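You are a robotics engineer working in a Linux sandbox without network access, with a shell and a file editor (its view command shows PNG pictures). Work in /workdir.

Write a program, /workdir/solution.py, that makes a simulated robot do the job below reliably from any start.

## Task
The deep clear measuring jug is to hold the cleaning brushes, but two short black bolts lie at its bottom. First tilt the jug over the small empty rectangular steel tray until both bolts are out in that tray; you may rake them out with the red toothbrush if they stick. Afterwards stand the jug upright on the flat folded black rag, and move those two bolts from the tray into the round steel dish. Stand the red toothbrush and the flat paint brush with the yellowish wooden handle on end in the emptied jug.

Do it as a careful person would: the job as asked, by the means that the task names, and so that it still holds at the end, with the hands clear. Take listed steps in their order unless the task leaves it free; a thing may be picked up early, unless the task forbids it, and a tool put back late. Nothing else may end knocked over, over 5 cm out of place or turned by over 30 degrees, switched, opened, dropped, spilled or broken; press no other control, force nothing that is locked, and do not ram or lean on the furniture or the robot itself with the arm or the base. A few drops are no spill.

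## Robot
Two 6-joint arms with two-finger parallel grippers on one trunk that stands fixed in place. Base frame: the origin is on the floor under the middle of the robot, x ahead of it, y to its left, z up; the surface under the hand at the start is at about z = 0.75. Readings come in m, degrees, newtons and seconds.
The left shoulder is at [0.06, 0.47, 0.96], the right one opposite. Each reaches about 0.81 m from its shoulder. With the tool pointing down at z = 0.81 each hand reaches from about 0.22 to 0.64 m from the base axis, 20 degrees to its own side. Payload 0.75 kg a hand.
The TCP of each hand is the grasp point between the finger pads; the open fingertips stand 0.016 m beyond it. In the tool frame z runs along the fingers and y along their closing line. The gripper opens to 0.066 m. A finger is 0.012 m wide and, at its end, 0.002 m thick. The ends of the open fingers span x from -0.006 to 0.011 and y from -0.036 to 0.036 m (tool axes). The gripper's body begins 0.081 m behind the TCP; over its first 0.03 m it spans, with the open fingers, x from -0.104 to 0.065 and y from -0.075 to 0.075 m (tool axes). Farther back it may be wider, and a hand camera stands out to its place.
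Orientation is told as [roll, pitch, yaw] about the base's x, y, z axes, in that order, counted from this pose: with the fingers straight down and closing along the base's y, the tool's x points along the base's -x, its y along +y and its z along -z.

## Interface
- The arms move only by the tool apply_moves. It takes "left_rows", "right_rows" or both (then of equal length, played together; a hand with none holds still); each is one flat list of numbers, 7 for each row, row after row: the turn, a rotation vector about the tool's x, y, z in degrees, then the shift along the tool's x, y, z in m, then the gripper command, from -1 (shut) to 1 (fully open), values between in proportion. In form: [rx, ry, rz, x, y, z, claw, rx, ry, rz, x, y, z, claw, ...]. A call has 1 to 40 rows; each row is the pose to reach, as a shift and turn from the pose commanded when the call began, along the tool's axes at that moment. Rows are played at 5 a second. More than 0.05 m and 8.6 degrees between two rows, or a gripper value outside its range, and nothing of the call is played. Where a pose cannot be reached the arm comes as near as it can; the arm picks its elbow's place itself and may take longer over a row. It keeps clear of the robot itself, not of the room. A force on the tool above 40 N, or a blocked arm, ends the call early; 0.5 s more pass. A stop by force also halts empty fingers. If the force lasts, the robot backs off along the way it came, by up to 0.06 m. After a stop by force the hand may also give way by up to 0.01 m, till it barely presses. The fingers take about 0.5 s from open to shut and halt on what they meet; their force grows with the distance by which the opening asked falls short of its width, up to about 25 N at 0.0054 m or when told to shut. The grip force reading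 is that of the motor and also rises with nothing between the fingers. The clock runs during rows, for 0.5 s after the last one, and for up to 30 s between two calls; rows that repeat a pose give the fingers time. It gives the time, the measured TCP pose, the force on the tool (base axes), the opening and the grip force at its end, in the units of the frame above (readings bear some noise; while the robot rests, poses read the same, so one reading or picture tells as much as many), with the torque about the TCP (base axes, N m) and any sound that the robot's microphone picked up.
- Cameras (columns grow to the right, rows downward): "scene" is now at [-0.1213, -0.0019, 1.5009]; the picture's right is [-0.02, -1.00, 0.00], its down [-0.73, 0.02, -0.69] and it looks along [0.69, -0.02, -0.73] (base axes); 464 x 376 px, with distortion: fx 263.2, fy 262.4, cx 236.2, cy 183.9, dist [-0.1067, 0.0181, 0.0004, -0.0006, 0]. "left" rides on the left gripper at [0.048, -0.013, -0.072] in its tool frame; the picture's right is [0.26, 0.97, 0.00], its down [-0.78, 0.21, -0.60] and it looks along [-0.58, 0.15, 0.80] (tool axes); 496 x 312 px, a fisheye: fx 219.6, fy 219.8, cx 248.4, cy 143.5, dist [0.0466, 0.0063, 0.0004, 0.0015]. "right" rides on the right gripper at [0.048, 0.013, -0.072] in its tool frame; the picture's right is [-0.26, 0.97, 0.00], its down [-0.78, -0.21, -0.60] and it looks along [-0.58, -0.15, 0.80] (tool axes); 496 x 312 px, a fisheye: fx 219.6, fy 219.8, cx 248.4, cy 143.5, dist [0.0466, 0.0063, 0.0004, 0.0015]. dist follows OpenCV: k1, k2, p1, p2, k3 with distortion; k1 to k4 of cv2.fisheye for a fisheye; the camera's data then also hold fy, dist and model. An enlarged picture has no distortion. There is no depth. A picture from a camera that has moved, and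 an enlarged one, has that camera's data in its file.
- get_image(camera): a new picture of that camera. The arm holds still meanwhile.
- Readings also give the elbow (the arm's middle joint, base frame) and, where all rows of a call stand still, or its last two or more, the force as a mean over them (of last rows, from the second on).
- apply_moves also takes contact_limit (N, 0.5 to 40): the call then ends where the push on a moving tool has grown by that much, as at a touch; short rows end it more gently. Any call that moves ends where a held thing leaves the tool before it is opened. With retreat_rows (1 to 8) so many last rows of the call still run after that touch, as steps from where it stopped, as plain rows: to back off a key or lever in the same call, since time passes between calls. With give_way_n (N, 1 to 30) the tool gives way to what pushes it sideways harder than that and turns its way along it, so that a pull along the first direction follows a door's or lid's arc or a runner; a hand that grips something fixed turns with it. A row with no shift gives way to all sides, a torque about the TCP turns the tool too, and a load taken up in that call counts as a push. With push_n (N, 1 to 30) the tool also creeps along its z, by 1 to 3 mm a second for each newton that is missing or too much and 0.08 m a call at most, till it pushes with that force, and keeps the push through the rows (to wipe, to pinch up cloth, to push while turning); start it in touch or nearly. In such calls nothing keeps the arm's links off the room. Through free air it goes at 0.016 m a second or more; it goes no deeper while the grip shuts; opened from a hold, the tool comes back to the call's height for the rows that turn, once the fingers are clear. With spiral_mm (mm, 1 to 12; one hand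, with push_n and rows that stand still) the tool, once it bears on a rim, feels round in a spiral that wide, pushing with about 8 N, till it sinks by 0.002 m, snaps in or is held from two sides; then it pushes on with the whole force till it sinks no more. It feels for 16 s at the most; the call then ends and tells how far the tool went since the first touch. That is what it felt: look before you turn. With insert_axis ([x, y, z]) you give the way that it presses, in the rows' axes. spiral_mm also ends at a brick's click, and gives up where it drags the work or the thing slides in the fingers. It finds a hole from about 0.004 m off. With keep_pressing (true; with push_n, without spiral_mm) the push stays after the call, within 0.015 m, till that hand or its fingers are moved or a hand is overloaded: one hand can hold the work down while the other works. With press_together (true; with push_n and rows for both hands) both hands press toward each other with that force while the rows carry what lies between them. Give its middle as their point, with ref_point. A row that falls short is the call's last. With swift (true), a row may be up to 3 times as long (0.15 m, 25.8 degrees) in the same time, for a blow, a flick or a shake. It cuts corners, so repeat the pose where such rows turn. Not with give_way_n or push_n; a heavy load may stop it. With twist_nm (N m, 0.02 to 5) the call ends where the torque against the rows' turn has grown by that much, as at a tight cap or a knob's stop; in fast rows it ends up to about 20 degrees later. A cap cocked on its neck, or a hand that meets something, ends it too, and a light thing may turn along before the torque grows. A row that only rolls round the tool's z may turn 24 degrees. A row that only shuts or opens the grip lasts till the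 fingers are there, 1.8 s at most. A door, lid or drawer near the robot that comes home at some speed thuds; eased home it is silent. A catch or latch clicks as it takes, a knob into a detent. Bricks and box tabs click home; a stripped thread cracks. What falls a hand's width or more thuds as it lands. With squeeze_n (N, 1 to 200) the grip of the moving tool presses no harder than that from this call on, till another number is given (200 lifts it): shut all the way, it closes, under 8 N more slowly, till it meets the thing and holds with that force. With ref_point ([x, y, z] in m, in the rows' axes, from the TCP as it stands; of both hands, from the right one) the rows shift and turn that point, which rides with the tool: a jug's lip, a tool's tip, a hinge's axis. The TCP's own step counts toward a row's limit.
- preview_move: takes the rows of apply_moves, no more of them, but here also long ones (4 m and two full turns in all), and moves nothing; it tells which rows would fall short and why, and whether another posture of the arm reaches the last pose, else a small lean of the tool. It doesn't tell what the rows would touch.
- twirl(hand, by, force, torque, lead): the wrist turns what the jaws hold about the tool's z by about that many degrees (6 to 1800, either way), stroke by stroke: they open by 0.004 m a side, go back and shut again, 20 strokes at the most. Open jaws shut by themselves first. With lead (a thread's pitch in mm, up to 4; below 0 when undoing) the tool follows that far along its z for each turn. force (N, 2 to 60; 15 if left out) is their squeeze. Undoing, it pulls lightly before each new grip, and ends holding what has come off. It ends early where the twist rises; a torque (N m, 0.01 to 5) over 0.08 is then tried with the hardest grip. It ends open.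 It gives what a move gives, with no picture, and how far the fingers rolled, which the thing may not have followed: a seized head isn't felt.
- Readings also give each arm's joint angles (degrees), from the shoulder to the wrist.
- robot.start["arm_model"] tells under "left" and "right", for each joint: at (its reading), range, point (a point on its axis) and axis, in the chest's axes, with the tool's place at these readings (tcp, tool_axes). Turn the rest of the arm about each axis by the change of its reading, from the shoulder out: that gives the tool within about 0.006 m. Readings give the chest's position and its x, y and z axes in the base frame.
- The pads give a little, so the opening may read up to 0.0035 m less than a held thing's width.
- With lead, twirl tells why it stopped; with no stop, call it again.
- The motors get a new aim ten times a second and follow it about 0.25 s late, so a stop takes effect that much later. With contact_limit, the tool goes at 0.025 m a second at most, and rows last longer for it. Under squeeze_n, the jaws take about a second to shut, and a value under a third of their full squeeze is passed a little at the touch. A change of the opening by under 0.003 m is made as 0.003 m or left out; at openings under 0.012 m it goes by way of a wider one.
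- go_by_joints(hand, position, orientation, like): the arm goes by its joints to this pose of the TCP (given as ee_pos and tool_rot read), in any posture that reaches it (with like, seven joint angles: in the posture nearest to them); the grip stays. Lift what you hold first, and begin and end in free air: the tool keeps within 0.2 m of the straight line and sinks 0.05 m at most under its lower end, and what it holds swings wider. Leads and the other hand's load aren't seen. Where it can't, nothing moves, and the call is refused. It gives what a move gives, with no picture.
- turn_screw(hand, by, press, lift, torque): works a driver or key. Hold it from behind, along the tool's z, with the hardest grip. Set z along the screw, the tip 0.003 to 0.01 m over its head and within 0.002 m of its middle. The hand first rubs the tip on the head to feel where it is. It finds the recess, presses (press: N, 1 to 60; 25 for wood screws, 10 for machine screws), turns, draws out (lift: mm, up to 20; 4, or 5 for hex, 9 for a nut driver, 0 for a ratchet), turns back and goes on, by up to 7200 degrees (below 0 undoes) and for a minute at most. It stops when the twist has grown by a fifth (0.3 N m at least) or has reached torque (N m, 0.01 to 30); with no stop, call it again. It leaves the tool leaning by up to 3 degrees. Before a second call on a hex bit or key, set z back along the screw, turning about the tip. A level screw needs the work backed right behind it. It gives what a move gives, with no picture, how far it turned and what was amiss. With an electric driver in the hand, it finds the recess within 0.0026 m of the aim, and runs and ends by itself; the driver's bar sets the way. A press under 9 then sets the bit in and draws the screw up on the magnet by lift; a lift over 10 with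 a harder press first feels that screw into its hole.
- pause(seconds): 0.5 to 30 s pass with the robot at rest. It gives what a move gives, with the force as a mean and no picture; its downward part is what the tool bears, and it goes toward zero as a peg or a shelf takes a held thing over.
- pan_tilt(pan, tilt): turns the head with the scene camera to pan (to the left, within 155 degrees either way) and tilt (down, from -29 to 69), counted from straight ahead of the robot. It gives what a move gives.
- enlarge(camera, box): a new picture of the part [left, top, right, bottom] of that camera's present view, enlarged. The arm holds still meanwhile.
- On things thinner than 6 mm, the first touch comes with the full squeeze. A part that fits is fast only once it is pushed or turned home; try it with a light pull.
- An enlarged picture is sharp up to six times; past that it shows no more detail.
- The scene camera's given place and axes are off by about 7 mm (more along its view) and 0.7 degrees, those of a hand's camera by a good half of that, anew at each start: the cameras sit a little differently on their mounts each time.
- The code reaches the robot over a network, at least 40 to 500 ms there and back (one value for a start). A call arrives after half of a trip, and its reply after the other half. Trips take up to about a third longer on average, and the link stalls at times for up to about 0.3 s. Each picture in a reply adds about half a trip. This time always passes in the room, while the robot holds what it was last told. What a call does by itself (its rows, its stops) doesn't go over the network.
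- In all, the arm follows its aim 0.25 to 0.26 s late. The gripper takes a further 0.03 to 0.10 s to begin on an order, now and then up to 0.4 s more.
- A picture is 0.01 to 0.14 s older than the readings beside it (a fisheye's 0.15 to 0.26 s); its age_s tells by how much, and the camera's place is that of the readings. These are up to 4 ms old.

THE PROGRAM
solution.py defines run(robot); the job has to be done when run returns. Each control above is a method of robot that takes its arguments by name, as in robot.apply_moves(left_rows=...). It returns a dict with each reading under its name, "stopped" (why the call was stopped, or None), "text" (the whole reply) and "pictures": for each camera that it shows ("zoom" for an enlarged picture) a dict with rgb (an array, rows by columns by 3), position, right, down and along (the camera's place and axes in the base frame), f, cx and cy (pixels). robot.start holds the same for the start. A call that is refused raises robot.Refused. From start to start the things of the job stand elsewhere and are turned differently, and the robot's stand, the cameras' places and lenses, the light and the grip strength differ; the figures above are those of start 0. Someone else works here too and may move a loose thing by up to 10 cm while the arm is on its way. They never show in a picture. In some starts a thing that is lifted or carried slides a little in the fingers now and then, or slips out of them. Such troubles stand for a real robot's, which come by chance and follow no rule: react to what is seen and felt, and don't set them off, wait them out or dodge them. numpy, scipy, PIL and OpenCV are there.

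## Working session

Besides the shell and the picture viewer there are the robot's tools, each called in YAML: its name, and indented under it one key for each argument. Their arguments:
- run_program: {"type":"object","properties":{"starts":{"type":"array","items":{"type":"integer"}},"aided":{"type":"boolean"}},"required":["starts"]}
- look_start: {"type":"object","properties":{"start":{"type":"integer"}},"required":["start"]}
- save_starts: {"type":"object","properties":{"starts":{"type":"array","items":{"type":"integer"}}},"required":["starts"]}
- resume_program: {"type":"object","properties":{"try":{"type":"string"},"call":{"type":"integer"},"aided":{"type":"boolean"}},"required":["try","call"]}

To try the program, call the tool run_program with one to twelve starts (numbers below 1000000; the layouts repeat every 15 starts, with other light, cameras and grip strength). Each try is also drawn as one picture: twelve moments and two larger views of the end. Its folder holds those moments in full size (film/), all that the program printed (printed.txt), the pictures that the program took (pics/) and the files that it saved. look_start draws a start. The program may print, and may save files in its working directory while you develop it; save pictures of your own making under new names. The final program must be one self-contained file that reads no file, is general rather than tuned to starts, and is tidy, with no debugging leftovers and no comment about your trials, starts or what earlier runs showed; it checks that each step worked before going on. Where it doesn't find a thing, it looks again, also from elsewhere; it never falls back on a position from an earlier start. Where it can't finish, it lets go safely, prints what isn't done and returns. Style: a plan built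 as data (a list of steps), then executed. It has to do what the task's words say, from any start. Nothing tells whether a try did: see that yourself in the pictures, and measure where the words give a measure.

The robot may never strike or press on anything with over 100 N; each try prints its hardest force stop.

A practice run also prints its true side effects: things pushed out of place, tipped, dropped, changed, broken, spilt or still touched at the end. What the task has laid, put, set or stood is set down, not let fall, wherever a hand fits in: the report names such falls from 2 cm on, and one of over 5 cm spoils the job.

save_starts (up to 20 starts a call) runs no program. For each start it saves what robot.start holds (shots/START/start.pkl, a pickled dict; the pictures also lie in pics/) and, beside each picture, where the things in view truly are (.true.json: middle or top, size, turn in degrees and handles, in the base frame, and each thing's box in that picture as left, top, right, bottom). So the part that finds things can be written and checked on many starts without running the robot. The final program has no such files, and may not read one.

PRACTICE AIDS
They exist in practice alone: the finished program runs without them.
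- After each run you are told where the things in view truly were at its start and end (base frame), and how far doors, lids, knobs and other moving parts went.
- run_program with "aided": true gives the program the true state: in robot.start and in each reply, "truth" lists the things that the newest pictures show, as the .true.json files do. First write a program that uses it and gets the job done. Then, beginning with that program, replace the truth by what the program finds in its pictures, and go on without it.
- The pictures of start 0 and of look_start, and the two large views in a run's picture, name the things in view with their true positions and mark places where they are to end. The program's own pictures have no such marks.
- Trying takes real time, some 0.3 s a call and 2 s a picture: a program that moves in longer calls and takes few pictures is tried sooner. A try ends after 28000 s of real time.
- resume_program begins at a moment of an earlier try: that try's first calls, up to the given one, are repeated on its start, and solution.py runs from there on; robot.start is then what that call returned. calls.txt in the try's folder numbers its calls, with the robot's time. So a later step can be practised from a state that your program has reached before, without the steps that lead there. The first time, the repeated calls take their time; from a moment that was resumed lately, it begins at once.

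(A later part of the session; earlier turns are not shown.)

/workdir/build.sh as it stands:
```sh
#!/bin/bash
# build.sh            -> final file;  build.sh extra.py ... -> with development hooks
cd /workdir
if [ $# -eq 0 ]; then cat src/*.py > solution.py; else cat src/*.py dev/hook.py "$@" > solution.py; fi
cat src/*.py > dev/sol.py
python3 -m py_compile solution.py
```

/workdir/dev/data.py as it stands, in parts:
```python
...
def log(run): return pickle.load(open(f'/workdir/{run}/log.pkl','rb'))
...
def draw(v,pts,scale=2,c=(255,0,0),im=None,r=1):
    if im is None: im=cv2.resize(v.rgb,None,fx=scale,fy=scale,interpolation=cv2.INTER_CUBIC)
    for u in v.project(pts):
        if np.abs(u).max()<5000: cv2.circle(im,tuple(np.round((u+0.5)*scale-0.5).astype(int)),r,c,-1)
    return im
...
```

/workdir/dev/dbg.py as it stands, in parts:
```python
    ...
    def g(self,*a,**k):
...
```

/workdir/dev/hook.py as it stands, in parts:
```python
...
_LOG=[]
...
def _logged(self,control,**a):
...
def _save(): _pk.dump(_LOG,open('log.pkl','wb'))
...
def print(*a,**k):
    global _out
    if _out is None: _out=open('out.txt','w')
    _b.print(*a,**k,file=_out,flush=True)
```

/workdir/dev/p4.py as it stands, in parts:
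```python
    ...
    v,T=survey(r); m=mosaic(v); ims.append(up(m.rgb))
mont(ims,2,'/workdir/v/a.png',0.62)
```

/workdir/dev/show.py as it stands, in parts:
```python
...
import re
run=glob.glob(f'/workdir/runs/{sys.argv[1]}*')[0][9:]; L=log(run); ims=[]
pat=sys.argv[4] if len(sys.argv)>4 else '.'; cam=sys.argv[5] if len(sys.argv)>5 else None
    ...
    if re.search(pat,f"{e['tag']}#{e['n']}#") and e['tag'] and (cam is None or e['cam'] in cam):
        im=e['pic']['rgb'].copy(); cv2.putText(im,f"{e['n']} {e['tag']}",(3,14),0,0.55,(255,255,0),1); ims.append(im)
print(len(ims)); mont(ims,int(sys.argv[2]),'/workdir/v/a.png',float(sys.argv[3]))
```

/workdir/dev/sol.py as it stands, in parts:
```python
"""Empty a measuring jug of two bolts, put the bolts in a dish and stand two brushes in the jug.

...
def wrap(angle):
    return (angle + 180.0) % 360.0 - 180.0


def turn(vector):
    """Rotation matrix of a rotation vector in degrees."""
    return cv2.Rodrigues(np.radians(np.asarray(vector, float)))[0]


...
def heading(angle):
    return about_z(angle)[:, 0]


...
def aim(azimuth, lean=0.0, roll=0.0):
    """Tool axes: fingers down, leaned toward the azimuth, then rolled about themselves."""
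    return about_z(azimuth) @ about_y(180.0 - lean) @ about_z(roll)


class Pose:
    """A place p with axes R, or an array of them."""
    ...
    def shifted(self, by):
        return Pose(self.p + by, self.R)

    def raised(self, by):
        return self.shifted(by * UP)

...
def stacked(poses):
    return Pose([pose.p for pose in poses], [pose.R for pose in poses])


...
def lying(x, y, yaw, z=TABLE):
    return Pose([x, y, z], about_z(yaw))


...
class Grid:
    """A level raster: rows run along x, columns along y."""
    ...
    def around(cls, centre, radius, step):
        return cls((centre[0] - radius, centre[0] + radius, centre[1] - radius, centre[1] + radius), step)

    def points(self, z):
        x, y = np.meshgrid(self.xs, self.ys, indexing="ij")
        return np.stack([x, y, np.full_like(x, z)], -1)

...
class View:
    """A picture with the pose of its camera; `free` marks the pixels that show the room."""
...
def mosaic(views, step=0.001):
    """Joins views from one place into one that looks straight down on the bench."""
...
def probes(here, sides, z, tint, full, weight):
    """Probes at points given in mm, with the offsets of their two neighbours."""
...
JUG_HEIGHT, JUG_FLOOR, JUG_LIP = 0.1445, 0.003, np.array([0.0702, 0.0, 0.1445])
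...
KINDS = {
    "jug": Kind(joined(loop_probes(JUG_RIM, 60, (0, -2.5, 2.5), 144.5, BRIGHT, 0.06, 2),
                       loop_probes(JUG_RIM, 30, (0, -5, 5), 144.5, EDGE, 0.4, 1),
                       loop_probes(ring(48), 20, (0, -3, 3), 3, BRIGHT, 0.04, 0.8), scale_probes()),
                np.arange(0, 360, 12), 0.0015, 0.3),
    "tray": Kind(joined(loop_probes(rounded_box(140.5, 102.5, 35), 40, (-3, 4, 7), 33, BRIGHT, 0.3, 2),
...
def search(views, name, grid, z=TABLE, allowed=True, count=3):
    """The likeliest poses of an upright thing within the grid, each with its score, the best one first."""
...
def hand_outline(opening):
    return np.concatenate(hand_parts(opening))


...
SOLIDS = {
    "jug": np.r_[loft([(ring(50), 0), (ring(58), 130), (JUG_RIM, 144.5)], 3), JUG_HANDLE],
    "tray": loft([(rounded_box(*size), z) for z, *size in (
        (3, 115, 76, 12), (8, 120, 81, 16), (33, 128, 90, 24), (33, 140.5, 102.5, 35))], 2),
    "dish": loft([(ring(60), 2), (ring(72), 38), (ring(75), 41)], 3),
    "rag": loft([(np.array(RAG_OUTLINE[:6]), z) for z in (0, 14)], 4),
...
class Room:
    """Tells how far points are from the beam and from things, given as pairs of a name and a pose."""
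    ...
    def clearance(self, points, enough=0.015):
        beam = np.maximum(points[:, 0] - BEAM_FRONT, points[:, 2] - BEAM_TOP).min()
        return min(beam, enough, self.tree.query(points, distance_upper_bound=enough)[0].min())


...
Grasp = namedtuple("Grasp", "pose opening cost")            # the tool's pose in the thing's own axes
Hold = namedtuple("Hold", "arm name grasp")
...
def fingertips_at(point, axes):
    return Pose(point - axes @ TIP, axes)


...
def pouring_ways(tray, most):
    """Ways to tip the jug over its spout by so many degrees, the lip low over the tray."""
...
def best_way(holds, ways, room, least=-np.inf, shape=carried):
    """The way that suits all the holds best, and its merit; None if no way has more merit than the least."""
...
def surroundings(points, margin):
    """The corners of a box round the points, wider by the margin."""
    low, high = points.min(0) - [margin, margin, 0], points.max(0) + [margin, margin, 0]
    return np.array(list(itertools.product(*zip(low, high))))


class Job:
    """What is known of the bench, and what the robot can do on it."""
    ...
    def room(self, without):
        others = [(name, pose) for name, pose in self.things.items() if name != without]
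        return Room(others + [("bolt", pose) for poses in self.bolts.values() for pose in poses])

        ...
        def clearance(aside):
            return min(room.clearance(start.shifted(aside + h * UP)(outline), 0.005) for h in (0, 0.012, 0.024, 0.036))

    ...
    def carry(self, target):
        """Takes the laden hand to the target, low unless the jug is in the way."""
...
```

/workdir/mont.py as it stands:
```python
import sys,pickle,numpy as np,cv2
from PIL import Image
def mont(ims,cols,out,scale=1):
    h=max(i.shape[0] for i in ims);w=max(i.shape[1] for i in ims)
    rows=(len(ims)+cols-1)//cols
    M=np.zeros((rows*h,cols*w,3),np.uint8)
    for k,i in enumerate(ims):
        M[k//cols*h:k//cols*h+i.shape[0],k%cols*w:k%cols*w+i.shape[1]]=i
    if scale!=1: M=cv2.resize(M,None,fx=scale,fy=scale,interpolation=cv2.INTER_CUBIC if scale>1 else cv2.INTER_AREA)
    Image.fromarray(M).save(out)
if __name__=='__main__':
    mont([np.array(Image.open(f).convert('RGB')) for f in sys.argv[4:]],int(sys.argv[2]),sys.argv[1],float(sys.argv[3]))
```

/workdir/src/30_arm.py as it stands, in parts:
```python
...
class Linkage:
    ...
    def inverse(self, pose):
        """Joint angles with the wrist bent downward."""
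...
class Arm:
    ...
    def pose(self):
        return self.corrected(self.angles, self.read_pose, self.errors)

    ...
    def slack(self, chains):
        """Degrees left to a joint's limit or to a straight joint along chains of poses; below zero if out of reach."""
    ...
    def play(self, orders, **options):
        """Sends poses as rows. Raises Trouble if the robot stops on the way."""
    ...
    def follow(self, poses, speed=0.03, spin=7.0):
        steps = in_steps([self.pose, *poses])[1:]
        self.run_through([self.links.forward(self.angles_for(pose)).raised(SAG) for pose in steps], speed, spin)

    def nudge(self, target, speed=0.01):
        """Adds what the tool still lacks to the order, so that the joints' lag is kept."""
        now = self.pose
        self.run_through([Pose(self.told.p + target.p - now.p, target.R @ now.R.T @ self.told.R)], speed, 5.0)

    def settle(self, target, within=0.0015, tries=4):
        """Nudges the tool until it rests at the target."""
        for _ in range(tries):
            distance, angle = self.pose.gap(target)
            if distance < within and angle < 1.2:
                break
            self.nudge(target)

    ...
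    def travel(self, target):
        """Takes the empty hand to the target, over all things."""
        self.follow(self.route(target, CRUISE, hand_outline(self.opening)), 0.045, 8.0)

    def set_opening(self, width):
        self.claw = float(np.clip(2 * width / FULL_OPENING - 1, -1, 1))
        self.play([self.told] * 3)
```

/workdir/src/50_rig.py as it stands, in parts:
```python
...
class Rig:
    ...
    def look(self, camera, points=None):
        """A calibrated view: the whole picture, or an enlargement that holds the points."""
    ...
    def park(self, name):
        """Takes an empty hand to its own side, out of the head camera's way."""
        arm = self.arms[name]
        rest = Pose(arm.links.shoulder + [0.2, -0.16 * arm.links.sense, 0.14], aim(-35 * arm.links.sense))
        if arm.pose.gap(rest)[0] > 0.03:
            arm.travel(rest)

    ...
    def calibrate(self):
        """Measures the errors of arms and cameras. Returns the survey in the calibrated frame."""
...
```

View /workdir/runs/012_start0/film.png

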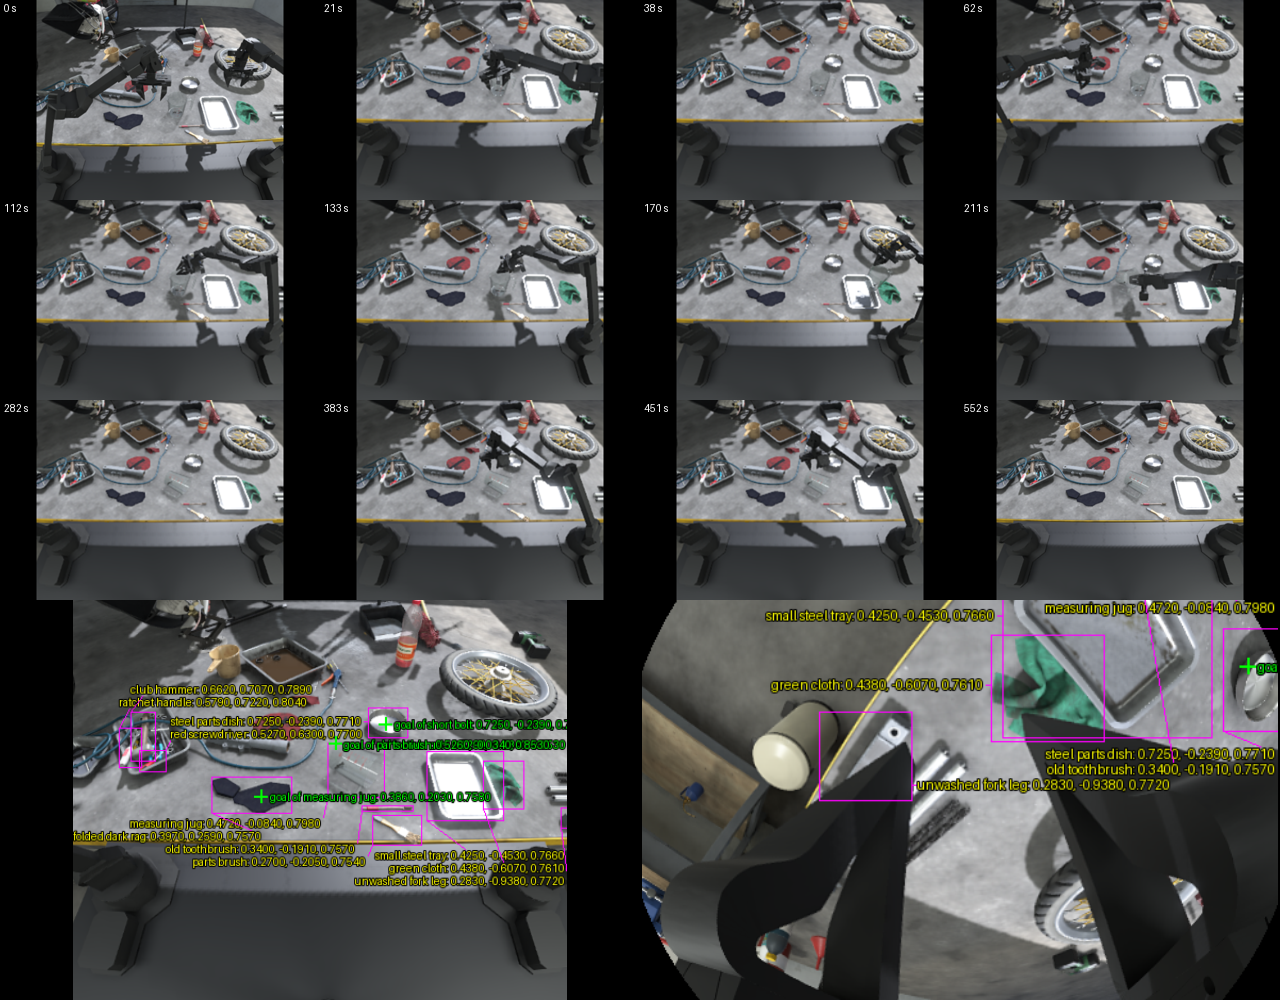

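```bash
cd /workdir/dev; cat >> data.py <<'E'
def view_of(e):
    v=View(e['pic'],Pose(*e['eye']))
    if 'free' in e: v.free=np.unpackbits(e['free'])[:v.free.size].reshape(v.free.shape).copy()
    return v
E
cat > over.py <<'E'
# over.py run cols scale n1 n2 ... : pictures with believed poses drawn in
from data import *
run=glob.glob(f'/workdir/runs/{sys.argv[1]}*')[0][9:]; L=log(run); ims=[]; ns=list(map(int,sys.argv[4:]))
for e in L:
    if e['n'] in ns:
        v=view_of(e); im=v.rgb.copy()
        cs=cv2.findContours(v.free,cv2.RETR_LIST,cv2.CHAIN_APPROX_SIMPLE)[0]; cv2.drawContours(im,cs,-1,(0,0,255),1)
        if e.get('hold'):
            _,name,gp,gR,ap,aR=e['hold']; P=Pose(ap,aR)@Pose(gp,gR).inverse(); draw(v,P(KINDS[name].probes.points[::2,0]),1,(0,255,0),im,1)
        cv2.putText(im,f"{e['n']} {e['tag']}",(3,14),0,0.55,(255,255,0),1); ims.append(im)
        print(e['n'],[(t['name'][:7],t['centre'],t.get('yaw'),t.get('tilt')) for t in e['truth'] or [] if t['name'] in('measuring jug',)])
mont(ims,int(sys.argv[2]),'/workdir/v/a.png',float(sys.argv[3]))
E
python3 over.py 012 4 0.85 45 46 57 58 78 79 87 88 90 91 97 98
```

```text
45 [('measuri', [0.45, -0.115, 0.822], -90.0, 0)]
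46 [('measuri', [0.45, -0.115, 0.822], -90.0, 0)]
57 [('measuri', [0.454, -0.107, 0.849], -96.0, 8)]
58 [('measuri', [0.454, -0.107, 0.849], -96.0, 8)]
78 [('measuri', [0.447, -0.115, 0.822], -99.0, 0)]
79 [('measuri', [0.447, -0.115, 0.822], -99.0, 0)]
87 [('measuri', [0.444, -0.107, 0.829], -113.0, 3)]
88 [('measuri', [0.444, -0.107, 0.83], -113.0, 3)]
90 [('measuri', [0.46, -0.468, 0.865], -82.0, 4)]
91 [('measuri', [0.46, -0.468, 0.865], -82.0, 4)]
97 [('measuri', [0.444, -0.423, 0.889], -86.0, 39)]
98 [('measuri', [0.444, -0.423, 0.889], -86.0, 39)]
```

View /workdir/v/a.png

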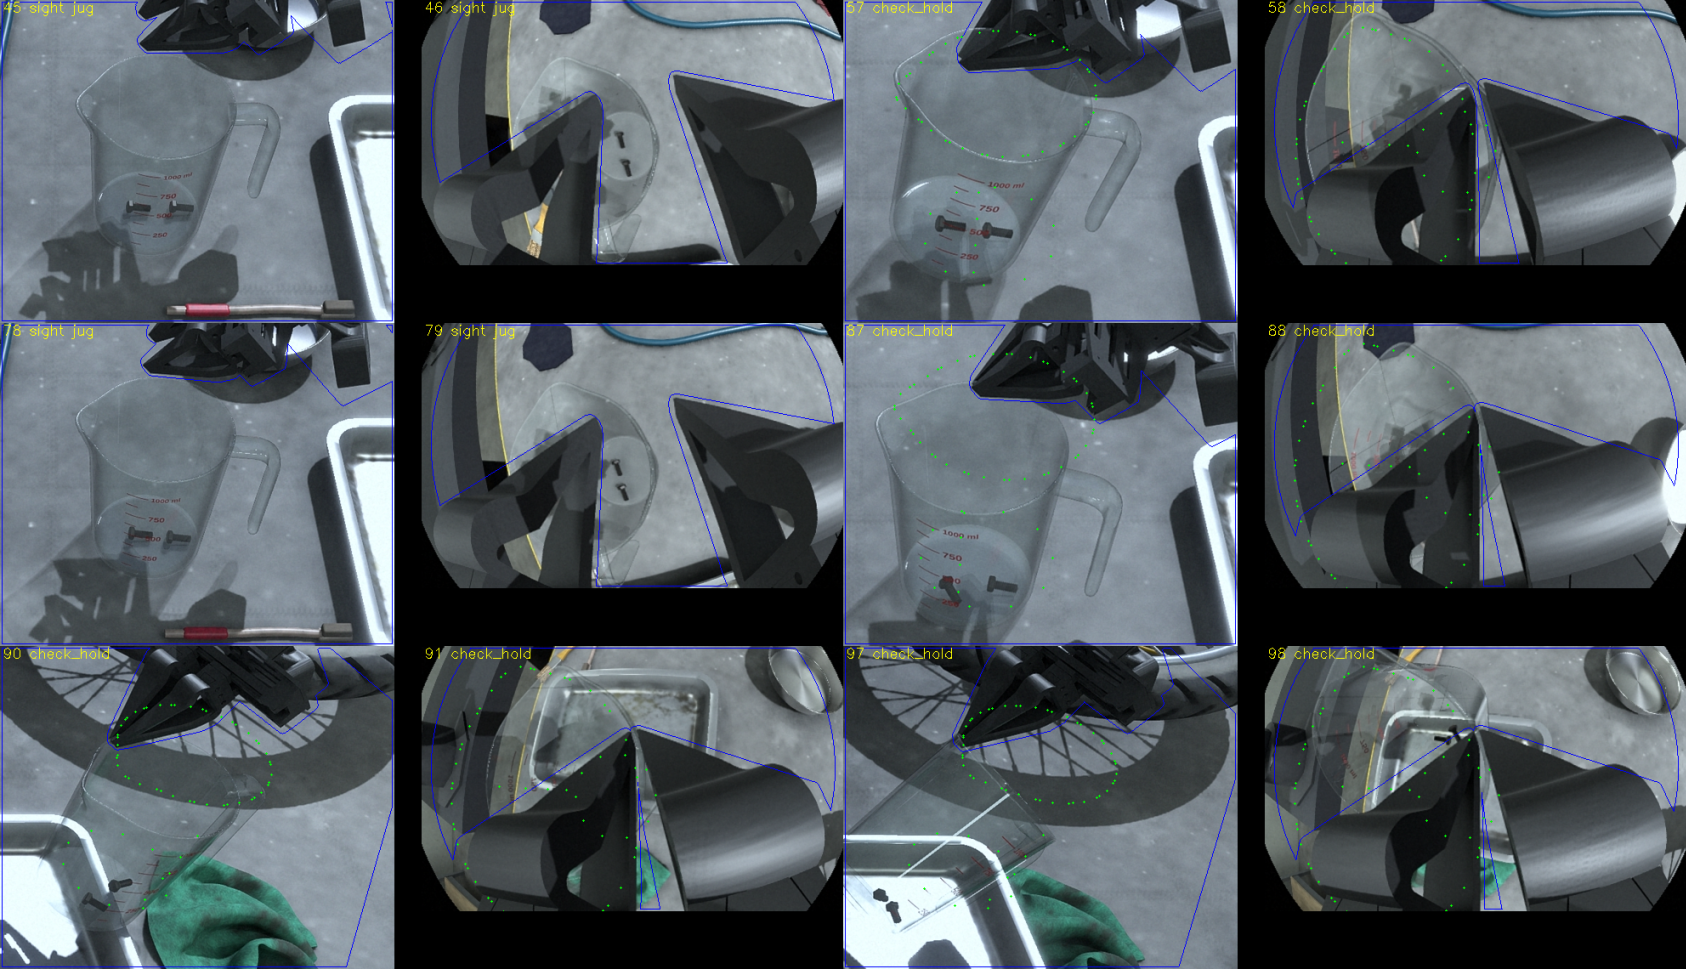

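```bash
cd /workdir/dev; cat > e9.py <<'E'


def run(robot):
    job=Job(robot); rig=job.rig; arm=rig.arms['right']
    try:
        m=mosaic(rig.calibrate())
        job.things['jug']=search([m],'jug',Grid((0.38,0.5,-0.15,0.15),0.0015),count=1)[0][0]
        def pinch(x,y,depth,lean,cant):
            axes=turn([cant,0,0])@aim(0,lean,180); G=fingertips_at([x,y,JUG_HEIGHT-depth],axes)
            M=np.diag([1,-1,1]); return Pose(M@G.p,M@G.R@M)
        V=dict(old=pinch(0.008,0.0575,0.028,45,0),new=pinch(0.020,0.055,0.030,45,-3.4),deep=pinch(0.012,0.055,0.042,45,-3.4),tip0=pinch(0.0,0.0565,0.030,45,-3.4))
        for name in ('old','new','deep','tip0','old','new'):
            G=V[name]; _logged.tag=name
            arm.set_opening(0.038); arm.travel((job.things['jug']@G).raised(0.06))
            J=job.things['jug']; J=search([rig.look('scene',surroundings(J(SOLIDS['jug']),0.02))],'jug',Grid.around(J.p,0.04,0.0015),count=1)[0][0]
            t0=[t for t in _LOG[-1]['truth'] if t['name']=='measuring jug'][0]
            if t0['tilt']>20: break
            off=np.array(t0['centre'])-J([-0.015,0,0.072]); g=J@G
            arm.settle(g.raised(0.05),0.003); arm.settle(g.raised(0.012)); arm.settle(g,tries=2)
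            G1=J.inverse()@arm.pose
            arm.set_opening(0); w0=arm.opening
            def note(what):
                P=arm.pose@G1.inverse(); rig.look('scene',surroundings(P(SOLIDS['jug']),0.01))
                t=[t for t in _LOG[-1]['truth'] if t['name']=='measuring jug'][0]
                d=t['centre']-off-P([-0.015,0,0.072])
                print('RESULT',name,what,'w',w0,arm.opening,'gf',rig.reading['right_finger_force'],'tilt',t['tilt'],round(P.tilt),'dyaw',round(wrap(t['yaw']+180-P.yaw)),'off',(d@J.R*1e3).round())
                return d
            arm.follow([g.raised(0.06)],0.015); note('lift')
            arm.follow([g.shifted([0,0.06,0.06]),g.shifted([0,-0.04,0.06]),g.raised(0.05)],0.03); d=note('moved')
            h=g.shifted(-d); arm.settle(h.raised(0.012),0.003); arm.settle(h,tries=2); arm.set_opening(0.038); arm.nudge(g.raised(0.07),0.02)
            job.things['jug']=J
    except Trouble as e: print('RESULT TROUBLE',e)
    finally:
        _save(); _b.print(*[l[7:] for l in open('out.txt').read().split('\n') if l.startswith('RESULT')],rig.reading['clock'],sep='\n')
E
cd ..; ./build.sh dev/e9.py
```

```text
(no output)
```

run_program:
  starts: [0,1,2,15]
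  aided: true

```text
start 0: the program ran to its end; ended at 164 s after 92 calls; force stops 0; side effects: none; picture: runs/013_start0/film.png
truly, at the start (base frame, m): measuring jug middle [0.45, -0.115, 0.822], turned -90.0 degrees; small steel tray middle [0.43, -0.38, 0.766], turned -90.0 degrees; folded dark rag middle [0.397, 0.259, 0.757], turned -101.0 degrees; short bolt middle [0.45, -0.092, 0.759], turned -90.0 degrees; steel parts dish middle [0.725, -0.239, 0.771], turned -97.0 degrees; short bolt middle [0.45, -0.132, 0.759], turned -90.0 degrees; old toothbrush middle [0.34, -0.191, 0.757], turned -90.0 degrees; parts brush middle [0.27, -0.205, 0.754], turned -125.0 degrees; green cloth middle [0.437, -0.605, 0.762], its own corners [[0.346, -0.63, 0.751], [0.424, -0.682, 0.751], [0.491, -0.572, 0.751], [0.333, -0.575, 0.751]], 46% lying open
truly, at the end (base frame, m): measuring jug middle [0.455, -0.077, 0.822], turned -91.0 degrees; small steel tray middle [0.43, -0.38, 0.766], turned -90.0 degrees; folded dark rag middle [0.397, 0.259, 0.757], turned -101.0 degrees; short bolt middle [0.453, -0.067, 0.759], turned -92.0 degrees; steel parts dish middle [0.725, -0.239, 0.771], turned -97.0 degrees; short bolt middle [0.454, -0.095, 0.759], turned -90.0 degrees; old toothbrush middle [0.34, -0.191, 0.757], turned -90.0 degrees; parts brush middle [0.27, -0.205, 0.754], turned -125.0 degrees; red screwdriver middle [0.527, 0.63, 0.77], turned -32.0 degrees; round red rag middle [0.721, 0.194, 0.753], its own corners [[0.627, 0.238, 0.753], [0.679, 0.103, 0.753], [0.811, 0.152, 0.753], [0.765, 0.287, 0.753]], 100% lying open; emery cloth strip middle [0.714, 0.205, 0.757], its own corners [[0.648, 0.248, 0.757], [0.756,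 0.142, 0.756], [0.777, 0.159, 0.757], [0.669, 0.266, 0.757]], 100% lying open; ratchet handle middle [0.579, 0.722, 0.804], turned -165.0 degrees; club hammer middle [0.662, 0.707, 0.789], turned -163.0 degrees
old lift w 0.0109 0.0095 gf 25.3 tilt 6 2 dyaw 13 off [-13.  -9.   2.]
old moved w 0.0109 0.0095 gf 25.1 tilt 7 0 dyaw 14 off [-13.  -9.   2.]
new lift w 0.0109 0.0092 gf 25.0 tilt 3 3 dyaw 2 off [ 1. -5.  0.]
new moved w 0.0109 0.009 gf 25.3 tilt 3 2 dyaw 1 off [ 1. -5.  0.]
TROUBLE the right arm was stopped: None
163.8

start 1: the program ran to its end; ended at 181 s after 106 calls; force stops 0; side effects: measuring jug is still touched; picture: runs/013_start1/film.png
truly, at the start (base frame, m): measuring jug middle [0.45, -0.015, 0.822], turned -90.0 degrees; small steel tray middle [0.43, -0.28, 0.766], turned -90.0 degrees; folded dark rag middle [0.349, 0.315, 0.757], turned -55.0 degrees; steel parts dish middle [0.631, -0.041, 0.771], turned 134.0 degrees; old toothbrush middle [0.283, 0.012, 0.757], turned 150.0 degrees; parts brush middle [0.256, -0.165, 0.754], turned -112.0 degrees
truly, at the end (base frame, m): measuring jug middle [0.462, 0.006, 0.827], turned -123.0 degrees; small steel tray middle [0.43, -0.28, 0.766], turned -90.0 degrees; folded dark rag middle [0.349, 0.315, 0.757], turned -55.0 degrees; short bolt middle [0.47, 0.012, 0.763], turned -134.0 degrees; steel parts dish middle [0.631, -0.041, 0.771], turned 134.0 degrees; short bolt middle [0.452, -0.002, 0.761], turned -133.0 degrees; old toothbrush middle [0.283, 0.012, 0.757], turned 150.0 degrees; parts brush middle [0.256, -0.165, 0.754], turned -112.0 degrees; round red rag middle [0.721, 0.294, 0.753], its own corners [[0.627, 0.338, 0.753], [0.679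, 0.203, 0.753], [0.811, 0.252, 0.753], [0.765, 0.387, 0.753]], 100% lying open; emery cloth strip middle [0.714, 0.305, 0.757], its own corners [[0.648, 0.348, 0.757], [0.756, 0.241, 0.756], [0.777, 0.259, 0.757], [0.669, 0.366, 0.757]], 100% lying open; red screwdriver middle [0.527, 0.73, 0.77], turned -32.0 degrees; crumpled red rag middle [0.891, 0.188, 0.759], its own corners [[0.841, 0.196, 0.755], [0.876, 0.128, 0.751], [0.862, 0.159, 0.753], [0.898, 0.258, 0.769]], 50% lying open
old lift w 0.0078 0.0068 gf 33.4 tilt 4 3 dyaw 5 off [-3. -4.  3.]
old moved w 0.0078 0.0068 gf 33.2 tilt 5 1 dyaw 5 off [-2. -4.  3.]
new lift w 0.0094 0.0047 gf 32.9 tilt 15 1 dyaw -13 off [21.  0. -4.]
new moved w 0.0094 0.0047 gf 33.6 tilt 16 2 dyaw -12 off [22.  1. -3.]
deep lift w 0.0107 0.0107 gf 32.9 tilt 10 3 dyaw 10 off [-10.  -3.  13.]
deep moved w 0.0107 0.0107 gf 33.5 tilt 13 6 dyaw 10 off [-11.  -4.  12.]
TROUBLE the right arm was stopped: None
181.1

start 2: the program ran to its end; ended at 187 s after 111 calls; force stops 0; side effects: none; picture: runs/013_start2/film.png
truly, at the start (base frame, m): measuring jug middle [0.45, -0.115, 0.822], turned -90.0 degrees; small steel tray middle [0.43, -0.38, 0.766], turned -90.0 degrees; folded dark rag middle [0.362, 0.16, 0.757], turned 18.0 degrees; short bolt middle [0.45, -0.092, 0.759], turned -90.0 degrees; steel parts dish middle [0.713, -0.179, 0.771], turned -47.0 degrees; short bolt middle [0.45, -0.132, 0.759], turned -90.0 degrees; old toothbrush middle [0.34, -0.191, 0.757], turned -90.0 degrees; parts brush middle [0.28, -0.257, 0.754], turned -90.0 degrees; green cloth middle [0.437, -0.605, 0.762], its own corners [[0.346, -0.63, 0.751], [0.424, -0.682, 0.751], [0.491, -0.572, 0.751], [0.333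, -0.575, 0.751]], 46% lying open
truly, at the end (base frame, m): measuring jug middle [0.452, -0.071, 0.822], turned -91.0 degrees; small steel tray middle [0.43, -0.38, 0.766], turned -90.0 degrees; folded dark rag middle [0.362, 0.16, 0.757], turned 18.0 degrees; short bolt middle [0.454, -0.069, 0.759], turned -87.0 degrees; steel parts dish middle [0.713, -0.179, 0.771], turned -47.0 degrees; short bolt middle [0.451, -0.092, 0.759], turned -91.0 degrees; old toothbrush middle [0.34, -0.191, 0.757], turned -90.0 degrees; parts brush middle [0.28, -0.257, 0.754], turned -90.0 degrees; round red rag middle [0.721, 0.194, 0.753], its own corners [[0.627, 0.238, 0.753], [0.679, 0.103, 0.753], [0.811, 0.152, 0.753], [0.765, 0.287, 0.753]], 100% lying open; emery cloth strip middle [0.714, 0.205, 0.757], its own corners [[0.648, 0.248, 0.757], [0.756, 0.142, 0.756], [0.777, 0.159, 0.757], [0.669, 0.266, 0.757]], 100% lying open; red screwdriver middle [0.527, 0.63, 0.77], turned -32.0 degrees; ratchet handle middle [0.579, 0.722, 0.804], turned -165.0 degrees; club hammer middle [0.662, 0.707, 0.789], turned -163.0 degrees; fork leg middle [0.625, 0.296, 0.772], turned -103.0 degrees
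old lift w 0.0107 0.0064 gf 32.9 tilt 12 3 dyaw 4 off [-0. -5. -1.]
old moved w 0.0107 0.0054 gf 32.7 tilt 16 1 dyaw 2 off [ 5. -2. -1.]
new lift w 0.0104 0.0088 gf 33.1 tilt 3 3 dyaw 2 off [-0. -4.  1.]
new moved w 0.0104 0.0086 gf 32.7 tilt 4 1 dyaw 2 off [-0. -4.  0.]
deep lift w 0.0098 0.0097 gf 33.2 tilt 7 3 dyaw 11 off [-12.  -6.   4.]
deep moved w 0.0098 0.0097 gf 32.7 tilt 7 1 dyaw 12 off [-13.  -6.   4.]
TROUBLE the right arm was stopped: None
186.5

start 15: the program ran to its end; ended at 108 s after 46 calls; force stops 0; side effects: none; picture: runs/013_start15/film.png
truly, at the start (base frame, m): measuring jug middle [0.45, -0.115, 0.822], turned -90.0 degrees; small steel tray middle [0.43, -0.38, 0.766], turned -90.0 degrees; folded dark rag middle [0.397, 0.259, 0.757], turned -101.0 degrees; short bolt middle [0.45, -0.092, 0.759], turned -90.0 degrees; steel parts dish middle [0.725, -0.239, 0.771], turned -97.0 degrees; short bolt middle [0.45, -0.132, 0.759], turned -90.0 degrees; old toothbrush middle [0.34, -0.191, 0.757], turned -90.0 degrees; parts brush middle [0.27, -0.205, 0.754], turned -125.0 degrees; green cloth middle [0.437, -0.605, 0.762], its own corners [[0.346, -0.63, 0.751], [0.424, -0.682, 0.751], [0.491, -0.572, 0.751], [0.333, -0.575, 0.751]], 46% lying open
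truly, at the end (base frame, m): measuring jug middle [0.45, -0.115, 0.822], turned -90.0 degrees; small steel tray middle [0.43, -0.38, 0.766], turned -90.0 degrees; folded dark rag middle [0.397, 0.259, 0.757], turned -101.0 degrees; short bolt middle [0.45, -0.092, 0.759], turned -90.0 degrees; steel parts dish middle [0.725, -0.239, 0.771], turned -97.0 degrees; short bolt middle [0.45, -0.132, 0.759], turned -90.0 degrees; old toothbrush middle [0.34, -0.191, 0.757], turned -90.0 degrees; parts brush middle [0.27, -0.205, 0.754], turned -125.0 degrees; red screwdriver middle [0.527, 0.63, 0.77], turned -32.0 degrees; round red rag middle [0.721, 0.194, 0.753], its own corners [[0.627, 0.238, 0.753], [0.679, 0.103, 0.753], [0.811, 0.152, 0.753], [0.765, 0.287, 0.753]], 100% lying open; emery cloth strip middle [0.714, 0.205, 0.757], its own corners [[0.648, 0.248, 0.757], [0.756, 0.142, 0.756], [0.777, 0.159, 0.757], [0.669, 0.266, 0.757]], 100% lying open; ratchet handle middle [0.579, 0.722, 0.804], turned -165.0 degrees; club hammer middle [0.662, 0.707, 0.789], turned -163.0 degrees
truly, parts that move: blue pliers handle turns from 0 (shut) to 30 (open) degrees: 0 at the start, 0 to 0 on the way, 0 at the end
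TROUBLE the right arm was stopped: None
108.2
```

```bash
cd /workdir; for s in 0 15 1; do echo == $s; grep -B7 TROUBLE runs/013_start$s/out.txt | cut -c1-250; done; tail -3 runs/013_start15/calls.txt | cut -c1-400
```

```text
== 0
  #85 t=153.6 r n=2 p=[ 0.499 -0.067  0.881] z=[-0.02  0.71 -0.7 ] q=[31. 41. 74. 53. 49. 94.] w=0.009 gf=25.1 F=[7.3, 3.2, 1.8]
  #86 t=154.7 r n=2 p=[ 0.499 -0.067  0.879] z=[-0.02  0.71 -0.7 ] q=[31. 41. 74. 54. 49. 94.] w=0.009 gf=25.1 F=[5.8, 2.3, 5.3]
  #87 t=156.1 r n=3 p=[ 0.498 -0.068  0.878] z=[-0.03  0.71 -0.7 ] q=[31. 41. 74. 54. 49. 94.] w=0.0381 gf=0.1 F=[1.0, 0.1, 5.5]
  #88 t=158.0 r n=6 p=[ 0.5   -0.069  0.914] z=[-0.05  0.69 -0.73] q=[ 31.  39.  69.  48.  55. 104.] w=0.0381 gf=0.1 F=[-1.9, -1.0, -8.8]
  #89 t=159.2 r n=3 p=[ 0.5   -0.069  0.915] z=[-0.05  0.69 -0.73] q=[ 30.  39.  69.  48.  55. 104.] w=0.0381 gf=0.2 F=[-0.4, 0.5, -8.0]
  #90 t=160.7 r n=4 p=[ 0.501 -0.075  0.913] z=[-0.05  0.69 -0.72] q=[ 30.  39.  71.  49.  55. 101.] w=0.0381 gf=0.1 F=[16.3, 10.4, -1.0]
  #92 t=163.8 r n=33 p=[ 0.48  -0.075  0.965] z=[-0.46  0.53 -0.71] q=[ 30.  63.  15.  48. 103.  92.] w=0.0381 gf=0.0 F=[-25.2, -15.3, 14.0] right hand out of reach, approached as far as the arm can: row 10 (row 10: joint 2 at its end (1 is at the sh
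RESULT TROUBLE the right arm was stopped: None
== 15
head [-7.9  -1.87 -6.98  1.13 -0.11 -0.04] 
right [-0.03 -0.01  0.33 -1.56  3.38 -0.04  1.34  0.76  0.   -0.09  0.9   3.83 -0.34  0.32 -0.07] 
left [-0.13 -0.1   0.21  2.26  0.94 -3.57  2.17  0.07  0.84  6.49 -0.88 -6.58  0.06 -0.16 -0.06] 
support [207, 264, 348, 175, 262, 203, 224, 417, 301, 376] cpu 25.9
  #43 t=100.8 r n=3 p=[ 0.248 -0.627  1.105] z=[-0.06  0.03 -1.  ] q=[-40. -19. 101.   1.  98.  -5.] w=0.0381 gf=0.1 F=[0.1, -0.4, 1.0]
  #44 t=104.9 r n=17 p=[ 0.5   -0.113  0.942] z=[ 0.02  0.7  -0.71] q=[26. 31. 79. 50. 53. 94.] w=0.0381 gf=0.0 F=[-4.2, -2.5, 2.3]
  #46 t=108.2 r n=37 p=[ 0.478 -0.118  0.917] z=[ 0.51  0.43 -0.75] q=[ 40.  20. 102.   2.  14. 174.] w=0.0381 gf=0.0 F=[14.1, 10.7, -2.7] right hand out of reach, approached as far as the arm can: row 10 (row 10: joint 6 at its end (1 is at the shou
RESULT TROUBLE the right arm was stopped: None
== 1
  #100 t=173.5 r n=10 p=[ 0.506 -0.016  0.917] z=[ 0.53  0.58 -0.61] q=[ 45.  33.  86.  13.   9. 174.] w=0.0107 gf=33.5 F=[-10.8, -12.5, 1.5] right hand out of reach, approached as far as the arm can: row 2 (row 2: joint 6 at its end (1 is at the sho
RESULT deep moved w 0.0107 0.0107 gf 33.5 tilt 13 6 dyaw 10 off [-11.  -4.  12.]
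  #102 t=175.9 r n=8 p=[ 0.519 -0.004  0.864] z=[ 0.46  0.55 -0.7 ] q=[ 44.  42.  76.  14.  17. 168.] w=0.0107 gf=33.1 F=[-14.8, -13.4, 1.7]
  #103 t=177.3 r n=4 p=[ 0.518 -0.008  0.864] z=[ 0.46  0.55 -0.69] q=[ 44.  41.  78.  17.  15. 166.] w=0.0107 gf=33.0 F=[14.9, 13.6, 3.7]
  #104 t=178.4 r n=2 p=[ 0.517 -0.013  0.864] z=[ 0.46  0.55 -0.7 ] q=[ 43.  40.  79.  18.  15. 164.] w=0.0099 gf=32.6 F=[13.1, 11.2, 1.8]
  #105 t=179.6 r n=2 p=[ 0.515 -0.015  0.864] z=[ 0.46  0.54 -0.71] q=[ 44.  40.  79.  15.  16. 167.] w=0.0099 gf=33.4 F=[5.2, 5.3, 4.9]
  #106 t=181.1 r n=4 p=[ 0.515 -0.012  0.864] z=[ 0.46  0.55 -0.7 ] q=[ 44.  40.  79.  18.  15. 164.] w=0.0096 gf=32.9 F=[-11.2, -11.4, 16.9]
RESULT TROUBLE the right arm was stopped: None
44 104.9 s apply_moves
45 105.1 s enlarge
46 108.2 s apply_moves
```

```bash
cd /workdir; for r in 010 011; do echo == $r; grep -h "RESULT\|TROUBLE\|slack\|^J " runs/${r}_start15/out.txt | cut -c1-170; done; tail -5 runs/011_start15/out.txt | cut -c1-300; cat dev/e7.py | head -30
```

```text
== 010
bar68 slack 39.0314790034964
J [ 0.442 -0.104  0.75 ] 89.57205764529904
RESULT bar68 [(200, 27.6, 0.0213, 2, 0.84), (16, 16.8, 0.0217, 6, 0.836), (12, 11.4, 0.0213, 11, 0.833)]
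bar88 slack 24.95977901221363
J [ 0.448 -0.114  0.75 ] 89.67589457435994
RESULT bar88 [(200, 27.6, 0.0213, 2, 0.843), (16, 17.4, 0.0217, 9, 0.837)]
bend50 slack 40.58198348218845
J [ 0.45  -0.124  0.75 ] 91.46854464229695
RESULT bend50 [(200, 28.3, 0.0213, 10, 0.832)]
deep45 slack 40.1180947068059
J [ 0.455 -0.135  0.75 ] 91.05821093811859
RESULT deep45 [(200, 28.2, 0.0189, 2, 0.836), (16, 16.8, 0.0189, 9, 0.831)]
down10 slack 44.9115662737881
J [ 0.458 -0.145  0.75 ] 90.8022798146852
RESULT down10 [(200, 28.0, 0.0217, 8, 0.831), (16, 17.4, 0.0217, 9, 0.831)]
vert80 slack 27.272669852803716
J [ 0.463 -0.152  0.75 ] 89.49087841180987
RESULT vert80 [(200, 27.8, 0.0185, 1, 0.845), (16, 16.4, 0.0185, 10, 0.832)]
== 011
side45 slack 25.91294745302305
J [ 0.442 -0.104  0.75 ] 89.66600802661188 clear 0.0021395283852298197
RESULT side45 shut 28.3 0.0063 tilt 2 0 off [ 5. -1. -0.]
RESULT side45 lift 28.2 0.0059 tilt 0 3 off [7. 2. 1.]
RESULT slack [(0, 43), (15, 53), (30, 54), (45, 51), (60, 52), (75, 57), (90, 51), (105, 41), (120, 30), (135, 18), (150, 7)]
RESULT side45 worst 28.2 0.0059 tilt 97 99 off [9. 6. 4.]
RESULT side45 20 17.0 0.0063 tilt 97 100 off [10.  6.  3.]
RESULT side45 16 17.0 0.0063 tilt 97 100 off [10.  7.  3.]
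RESULT side45 12 11.0 0.0063 tilt 97 100 off [10.  7.  2.]
RESULT side45 9 7.5 0.0038 tilt 63 100 off [  9.  -1. -43.]
RESULT side45 back 27.7 0.0032 tilt 33 0 off [10. 42.  2.]
side55 slack 31.07095185718528
J [ 0.449 -0.108  0.75 ] -0.26338065602015454 clear 0.0011671504753004536
TROUBLE the right arm was stopped: None
  #74 t=156.9 r n=3 p=[ 0.386 -0.14   0.982] z=[-0.    0.69 -0.72] q=[ 30.   8. 105.  50.  49. -85.] w=0.0403 gf=0.1 F=[0.6, 0.2, -8.6]
  #75 t=158.5 r n=4 p=[ 0.387 -0.148  0.985] z=[-0.    0.81 -0.59] q=[  26.    8.  111.   66.   50. -101.] w=0.0403 gf=0.0 F=[13.6, 8.9, -2.5]
J [ 0.449 -0.108  0.75 ] -0.26338065602015454 clear 0.0011671504753004536
  #77 t=161.5 r n=17 p=[ 0.39  -0.104  0.952] z=[ 0.48  0.63 -0.6 ] q=[ 46.   6. 120.  84.   2. -86.] w=0.0403 gf=0.1 F=[3.2, 1.2, -0.3] right hand out of reach, approached as far as the arm can: row 8 (row 8: the arm can't take that pose from this posture; short by 0.01 m and 3.0 degrees)
TROUBLE the right arm was stopped: None
def lerp(poses,step=0.02,spin=6):
    out=[poses[0]]
    for a,b in zip(poses,poses[1:]):
        d,g=a.gap(b); n=int(max(d/step,g/spin))+1
        out+=[a.toward(b,(k+1)/n) for k in range(n)]
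    return out
def tr(tag,rig):
    T=_LOG[-1]['truth'] or []
    print(tag,[(t['name'][:9],t['centre'],t['yaw'],t['tilt']) for t in T if t['name'] in('measuring jug','short bolt')])

def run(robot):
    rig=Rig(robot)
    try:
        m=mosaic(rig.calibrate())
        J=search(m,'jug',Grid((0.35,0.55,-0.2,0.15),0.0015))[0]
        arm=rig.arms['right']; first=True
        for name,lean,roll,x,z,depth in (('bar68',68,0,-0.078,0.134,0.008),('bar88',88,0,-0.075,0.134,0.008),('bend50',50,0,-0.088,0.128,0.010),('deep45',45,0,-0.088,0.130,0.022),('down10',10,0,-0.0955,0.115,0.010),('vert80',80,0,-0.0955,0.10,0.018)):
            R=aim(0,lean,roll); G=Pose(np.array([x,0,z])-R@(TIP-[0,0,depth]),R)
            box=J([[x,y,z] for x in(-.11,.08) for y in(-.07,.07) for z in(0,.15)])
            g=J@G; pre=g.shifted(-0.05*g.R[:,2]); over=pre.shifted([0,0,0.05])
            print(name,'slack',arm.slack(g))
            arm.travel(over,CRUISE-0.03 if first else 0.8,hand_outline(0.066)); first=False
            _logged.tag=name
            J=search(rig.look('scene',box),'jug',Grid.around(J.p,0.02,0.0015))[0]; g=J@G; pre=g.shifted(-0.05*g.R[:,2]); print('J',J.p,J.yaw)
            arm.follow(lerp([arm.pose,pre,g]),0.015); arm.settle(g)
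            arm.claw=-1; arm.play([arm.told]*5,squeeze_n=200)
            lift=g.shifted([0,0,0.035]); arm.follow(lerp([g,lift]),0.015)
            out=[]
            for sq in (200,16,12,9,7,5,4):
                arm.play([arm.told]*6,squeeze_n=sq); rig.look('scene',box)
```

```bash
cd /workdir/dev; cat > e9.py <<'E'


def run(robot):
    job=Job(robot); rig=job.rig; arm=rig.arms['right']
    try:
        m=mosaic(rig.calibrate())
        J=search([m],'jug',Grid((0.38,0.5,-0.15,0.15),0.0015))[0][0]
        T=search([m],'tray',Grid((0.35,0.55,-0.45,-0.1),0.003))[0][0]
        def tj(): return [t for t in _LOG[-1]['truth'] if t['name']=='measuring jug'][0]
        rig.look('scene',surroundings(J(SOLIDS['jug']),0.02)); off=np.array(tj()['centre'])-J([-0.015,0,0.072])
        def true_jug():
            t=tj(); c=t['centre']-off-0.015*heading(t['yaw']); return lying(c[0],c[1],t['yaw']+180)
        def B(lean,roll,z,over):
            axes=aim(-90,lean,roll); return fingertips_at(np.array([-0.0955,0,z])+over*axes[:,2],axes)
        for name,G,pour in (('B70',B(70,0,0.105,0.012),1),('B50',B(50,180,0.105,0.014),1),('B60',B(60,0,0.09,0.018),0)):
            _logged.tag=name; J=true_jug(); g=J@G; pre=g.shifted(-0.045*g.R[:,2])
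            print('RESULT',name,'slack',arm.slack(stacked([pre,g])),'clear',Room([('jug',J)]).clearance(g(hand_outline(0.032))))
            arm.set_opening(0.032); arm.travel(pre); arm.settle(pre,0.003)
            rig.look('scene',surroundings(J(SOLIDS['jug']),0.02)); rig.look('right')
            arm.settle(g)
            G1=J.inverse()@arm.pose
            arm.set_opening(0); w0=arm.opening
            def note(what,hand=False):
                P=arm.pose@G1.inverse()
                if hand: rig.look('right')
                rig.look('scene',surroundings(P(SOLIDS['jug']),0.01)); t=tj()
                d=t['centre']-off-P([-0.015,0,0.072])
                print('RESULT',name,what,'w',w0,arm.opening,'gf',rig.reading['right_finger_force'],'tilt',t['tilt'],round(P.tilt),'dyaw',round(wrap(t['yaw']+180-P.yaw)),'off',(d@P.R*1e3).round())
                return d
            arm.follow([g.raised(0.07)],0.015); d=note('lift',1)
            if pour:
                job.hold=Hold(arm,'jug',Grasp(G1,0.032,0)); job.things={'tray':T}
                way,merit=best_way([job.hold],pouring_ways(T,130),job.room('jug'))
                if way is None: print('RESULT no way')
                else:
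                    poses=way@G1; print('RESULT pour az',round(way[0].yaw),round(merit,2)); job.carry(poses[0])
                    arm.follow(list(poses[:8]),0.025,6); arm.follow(list(poses[8:]),0.012,2); note('poured',1)
                    arm.follow(list(poses[::-1].raised(0.02)),0.025,7); note('back')
                    job.carry(g.raised(0.05))
            else:
                for sq in (12,7,4):
                    arm.play([arm.told]*6,squeeze_n=sq); d=note(sq)
                arm.play([arm.told]*4,squeeze_n=200)
            arm.settle(g.raised(0.012),0.003); arm.settle(g,tries=2); arm.set_opening(0.032); arm.nudge(pre,0.02)
            rig.look('scene',surroundings(J(SOLIDS['jug']),0.02))
        rig.park('right'); _logged.tag='end'; rig.look('scene',surroundings(T(SOLIDS['tray']),0.02))
    except Trouble as e: print('RESULT TROUBLE',e)
    finally:
        _save(); _b.print(*[l[7:] for l in open('out.txt').read().split('\n') if l.startswith('RESULT')],rig.reading['clock'],sep='\n')
E
cd ..; ./build.sh dev/e9.py
```

```text
(no output)
```

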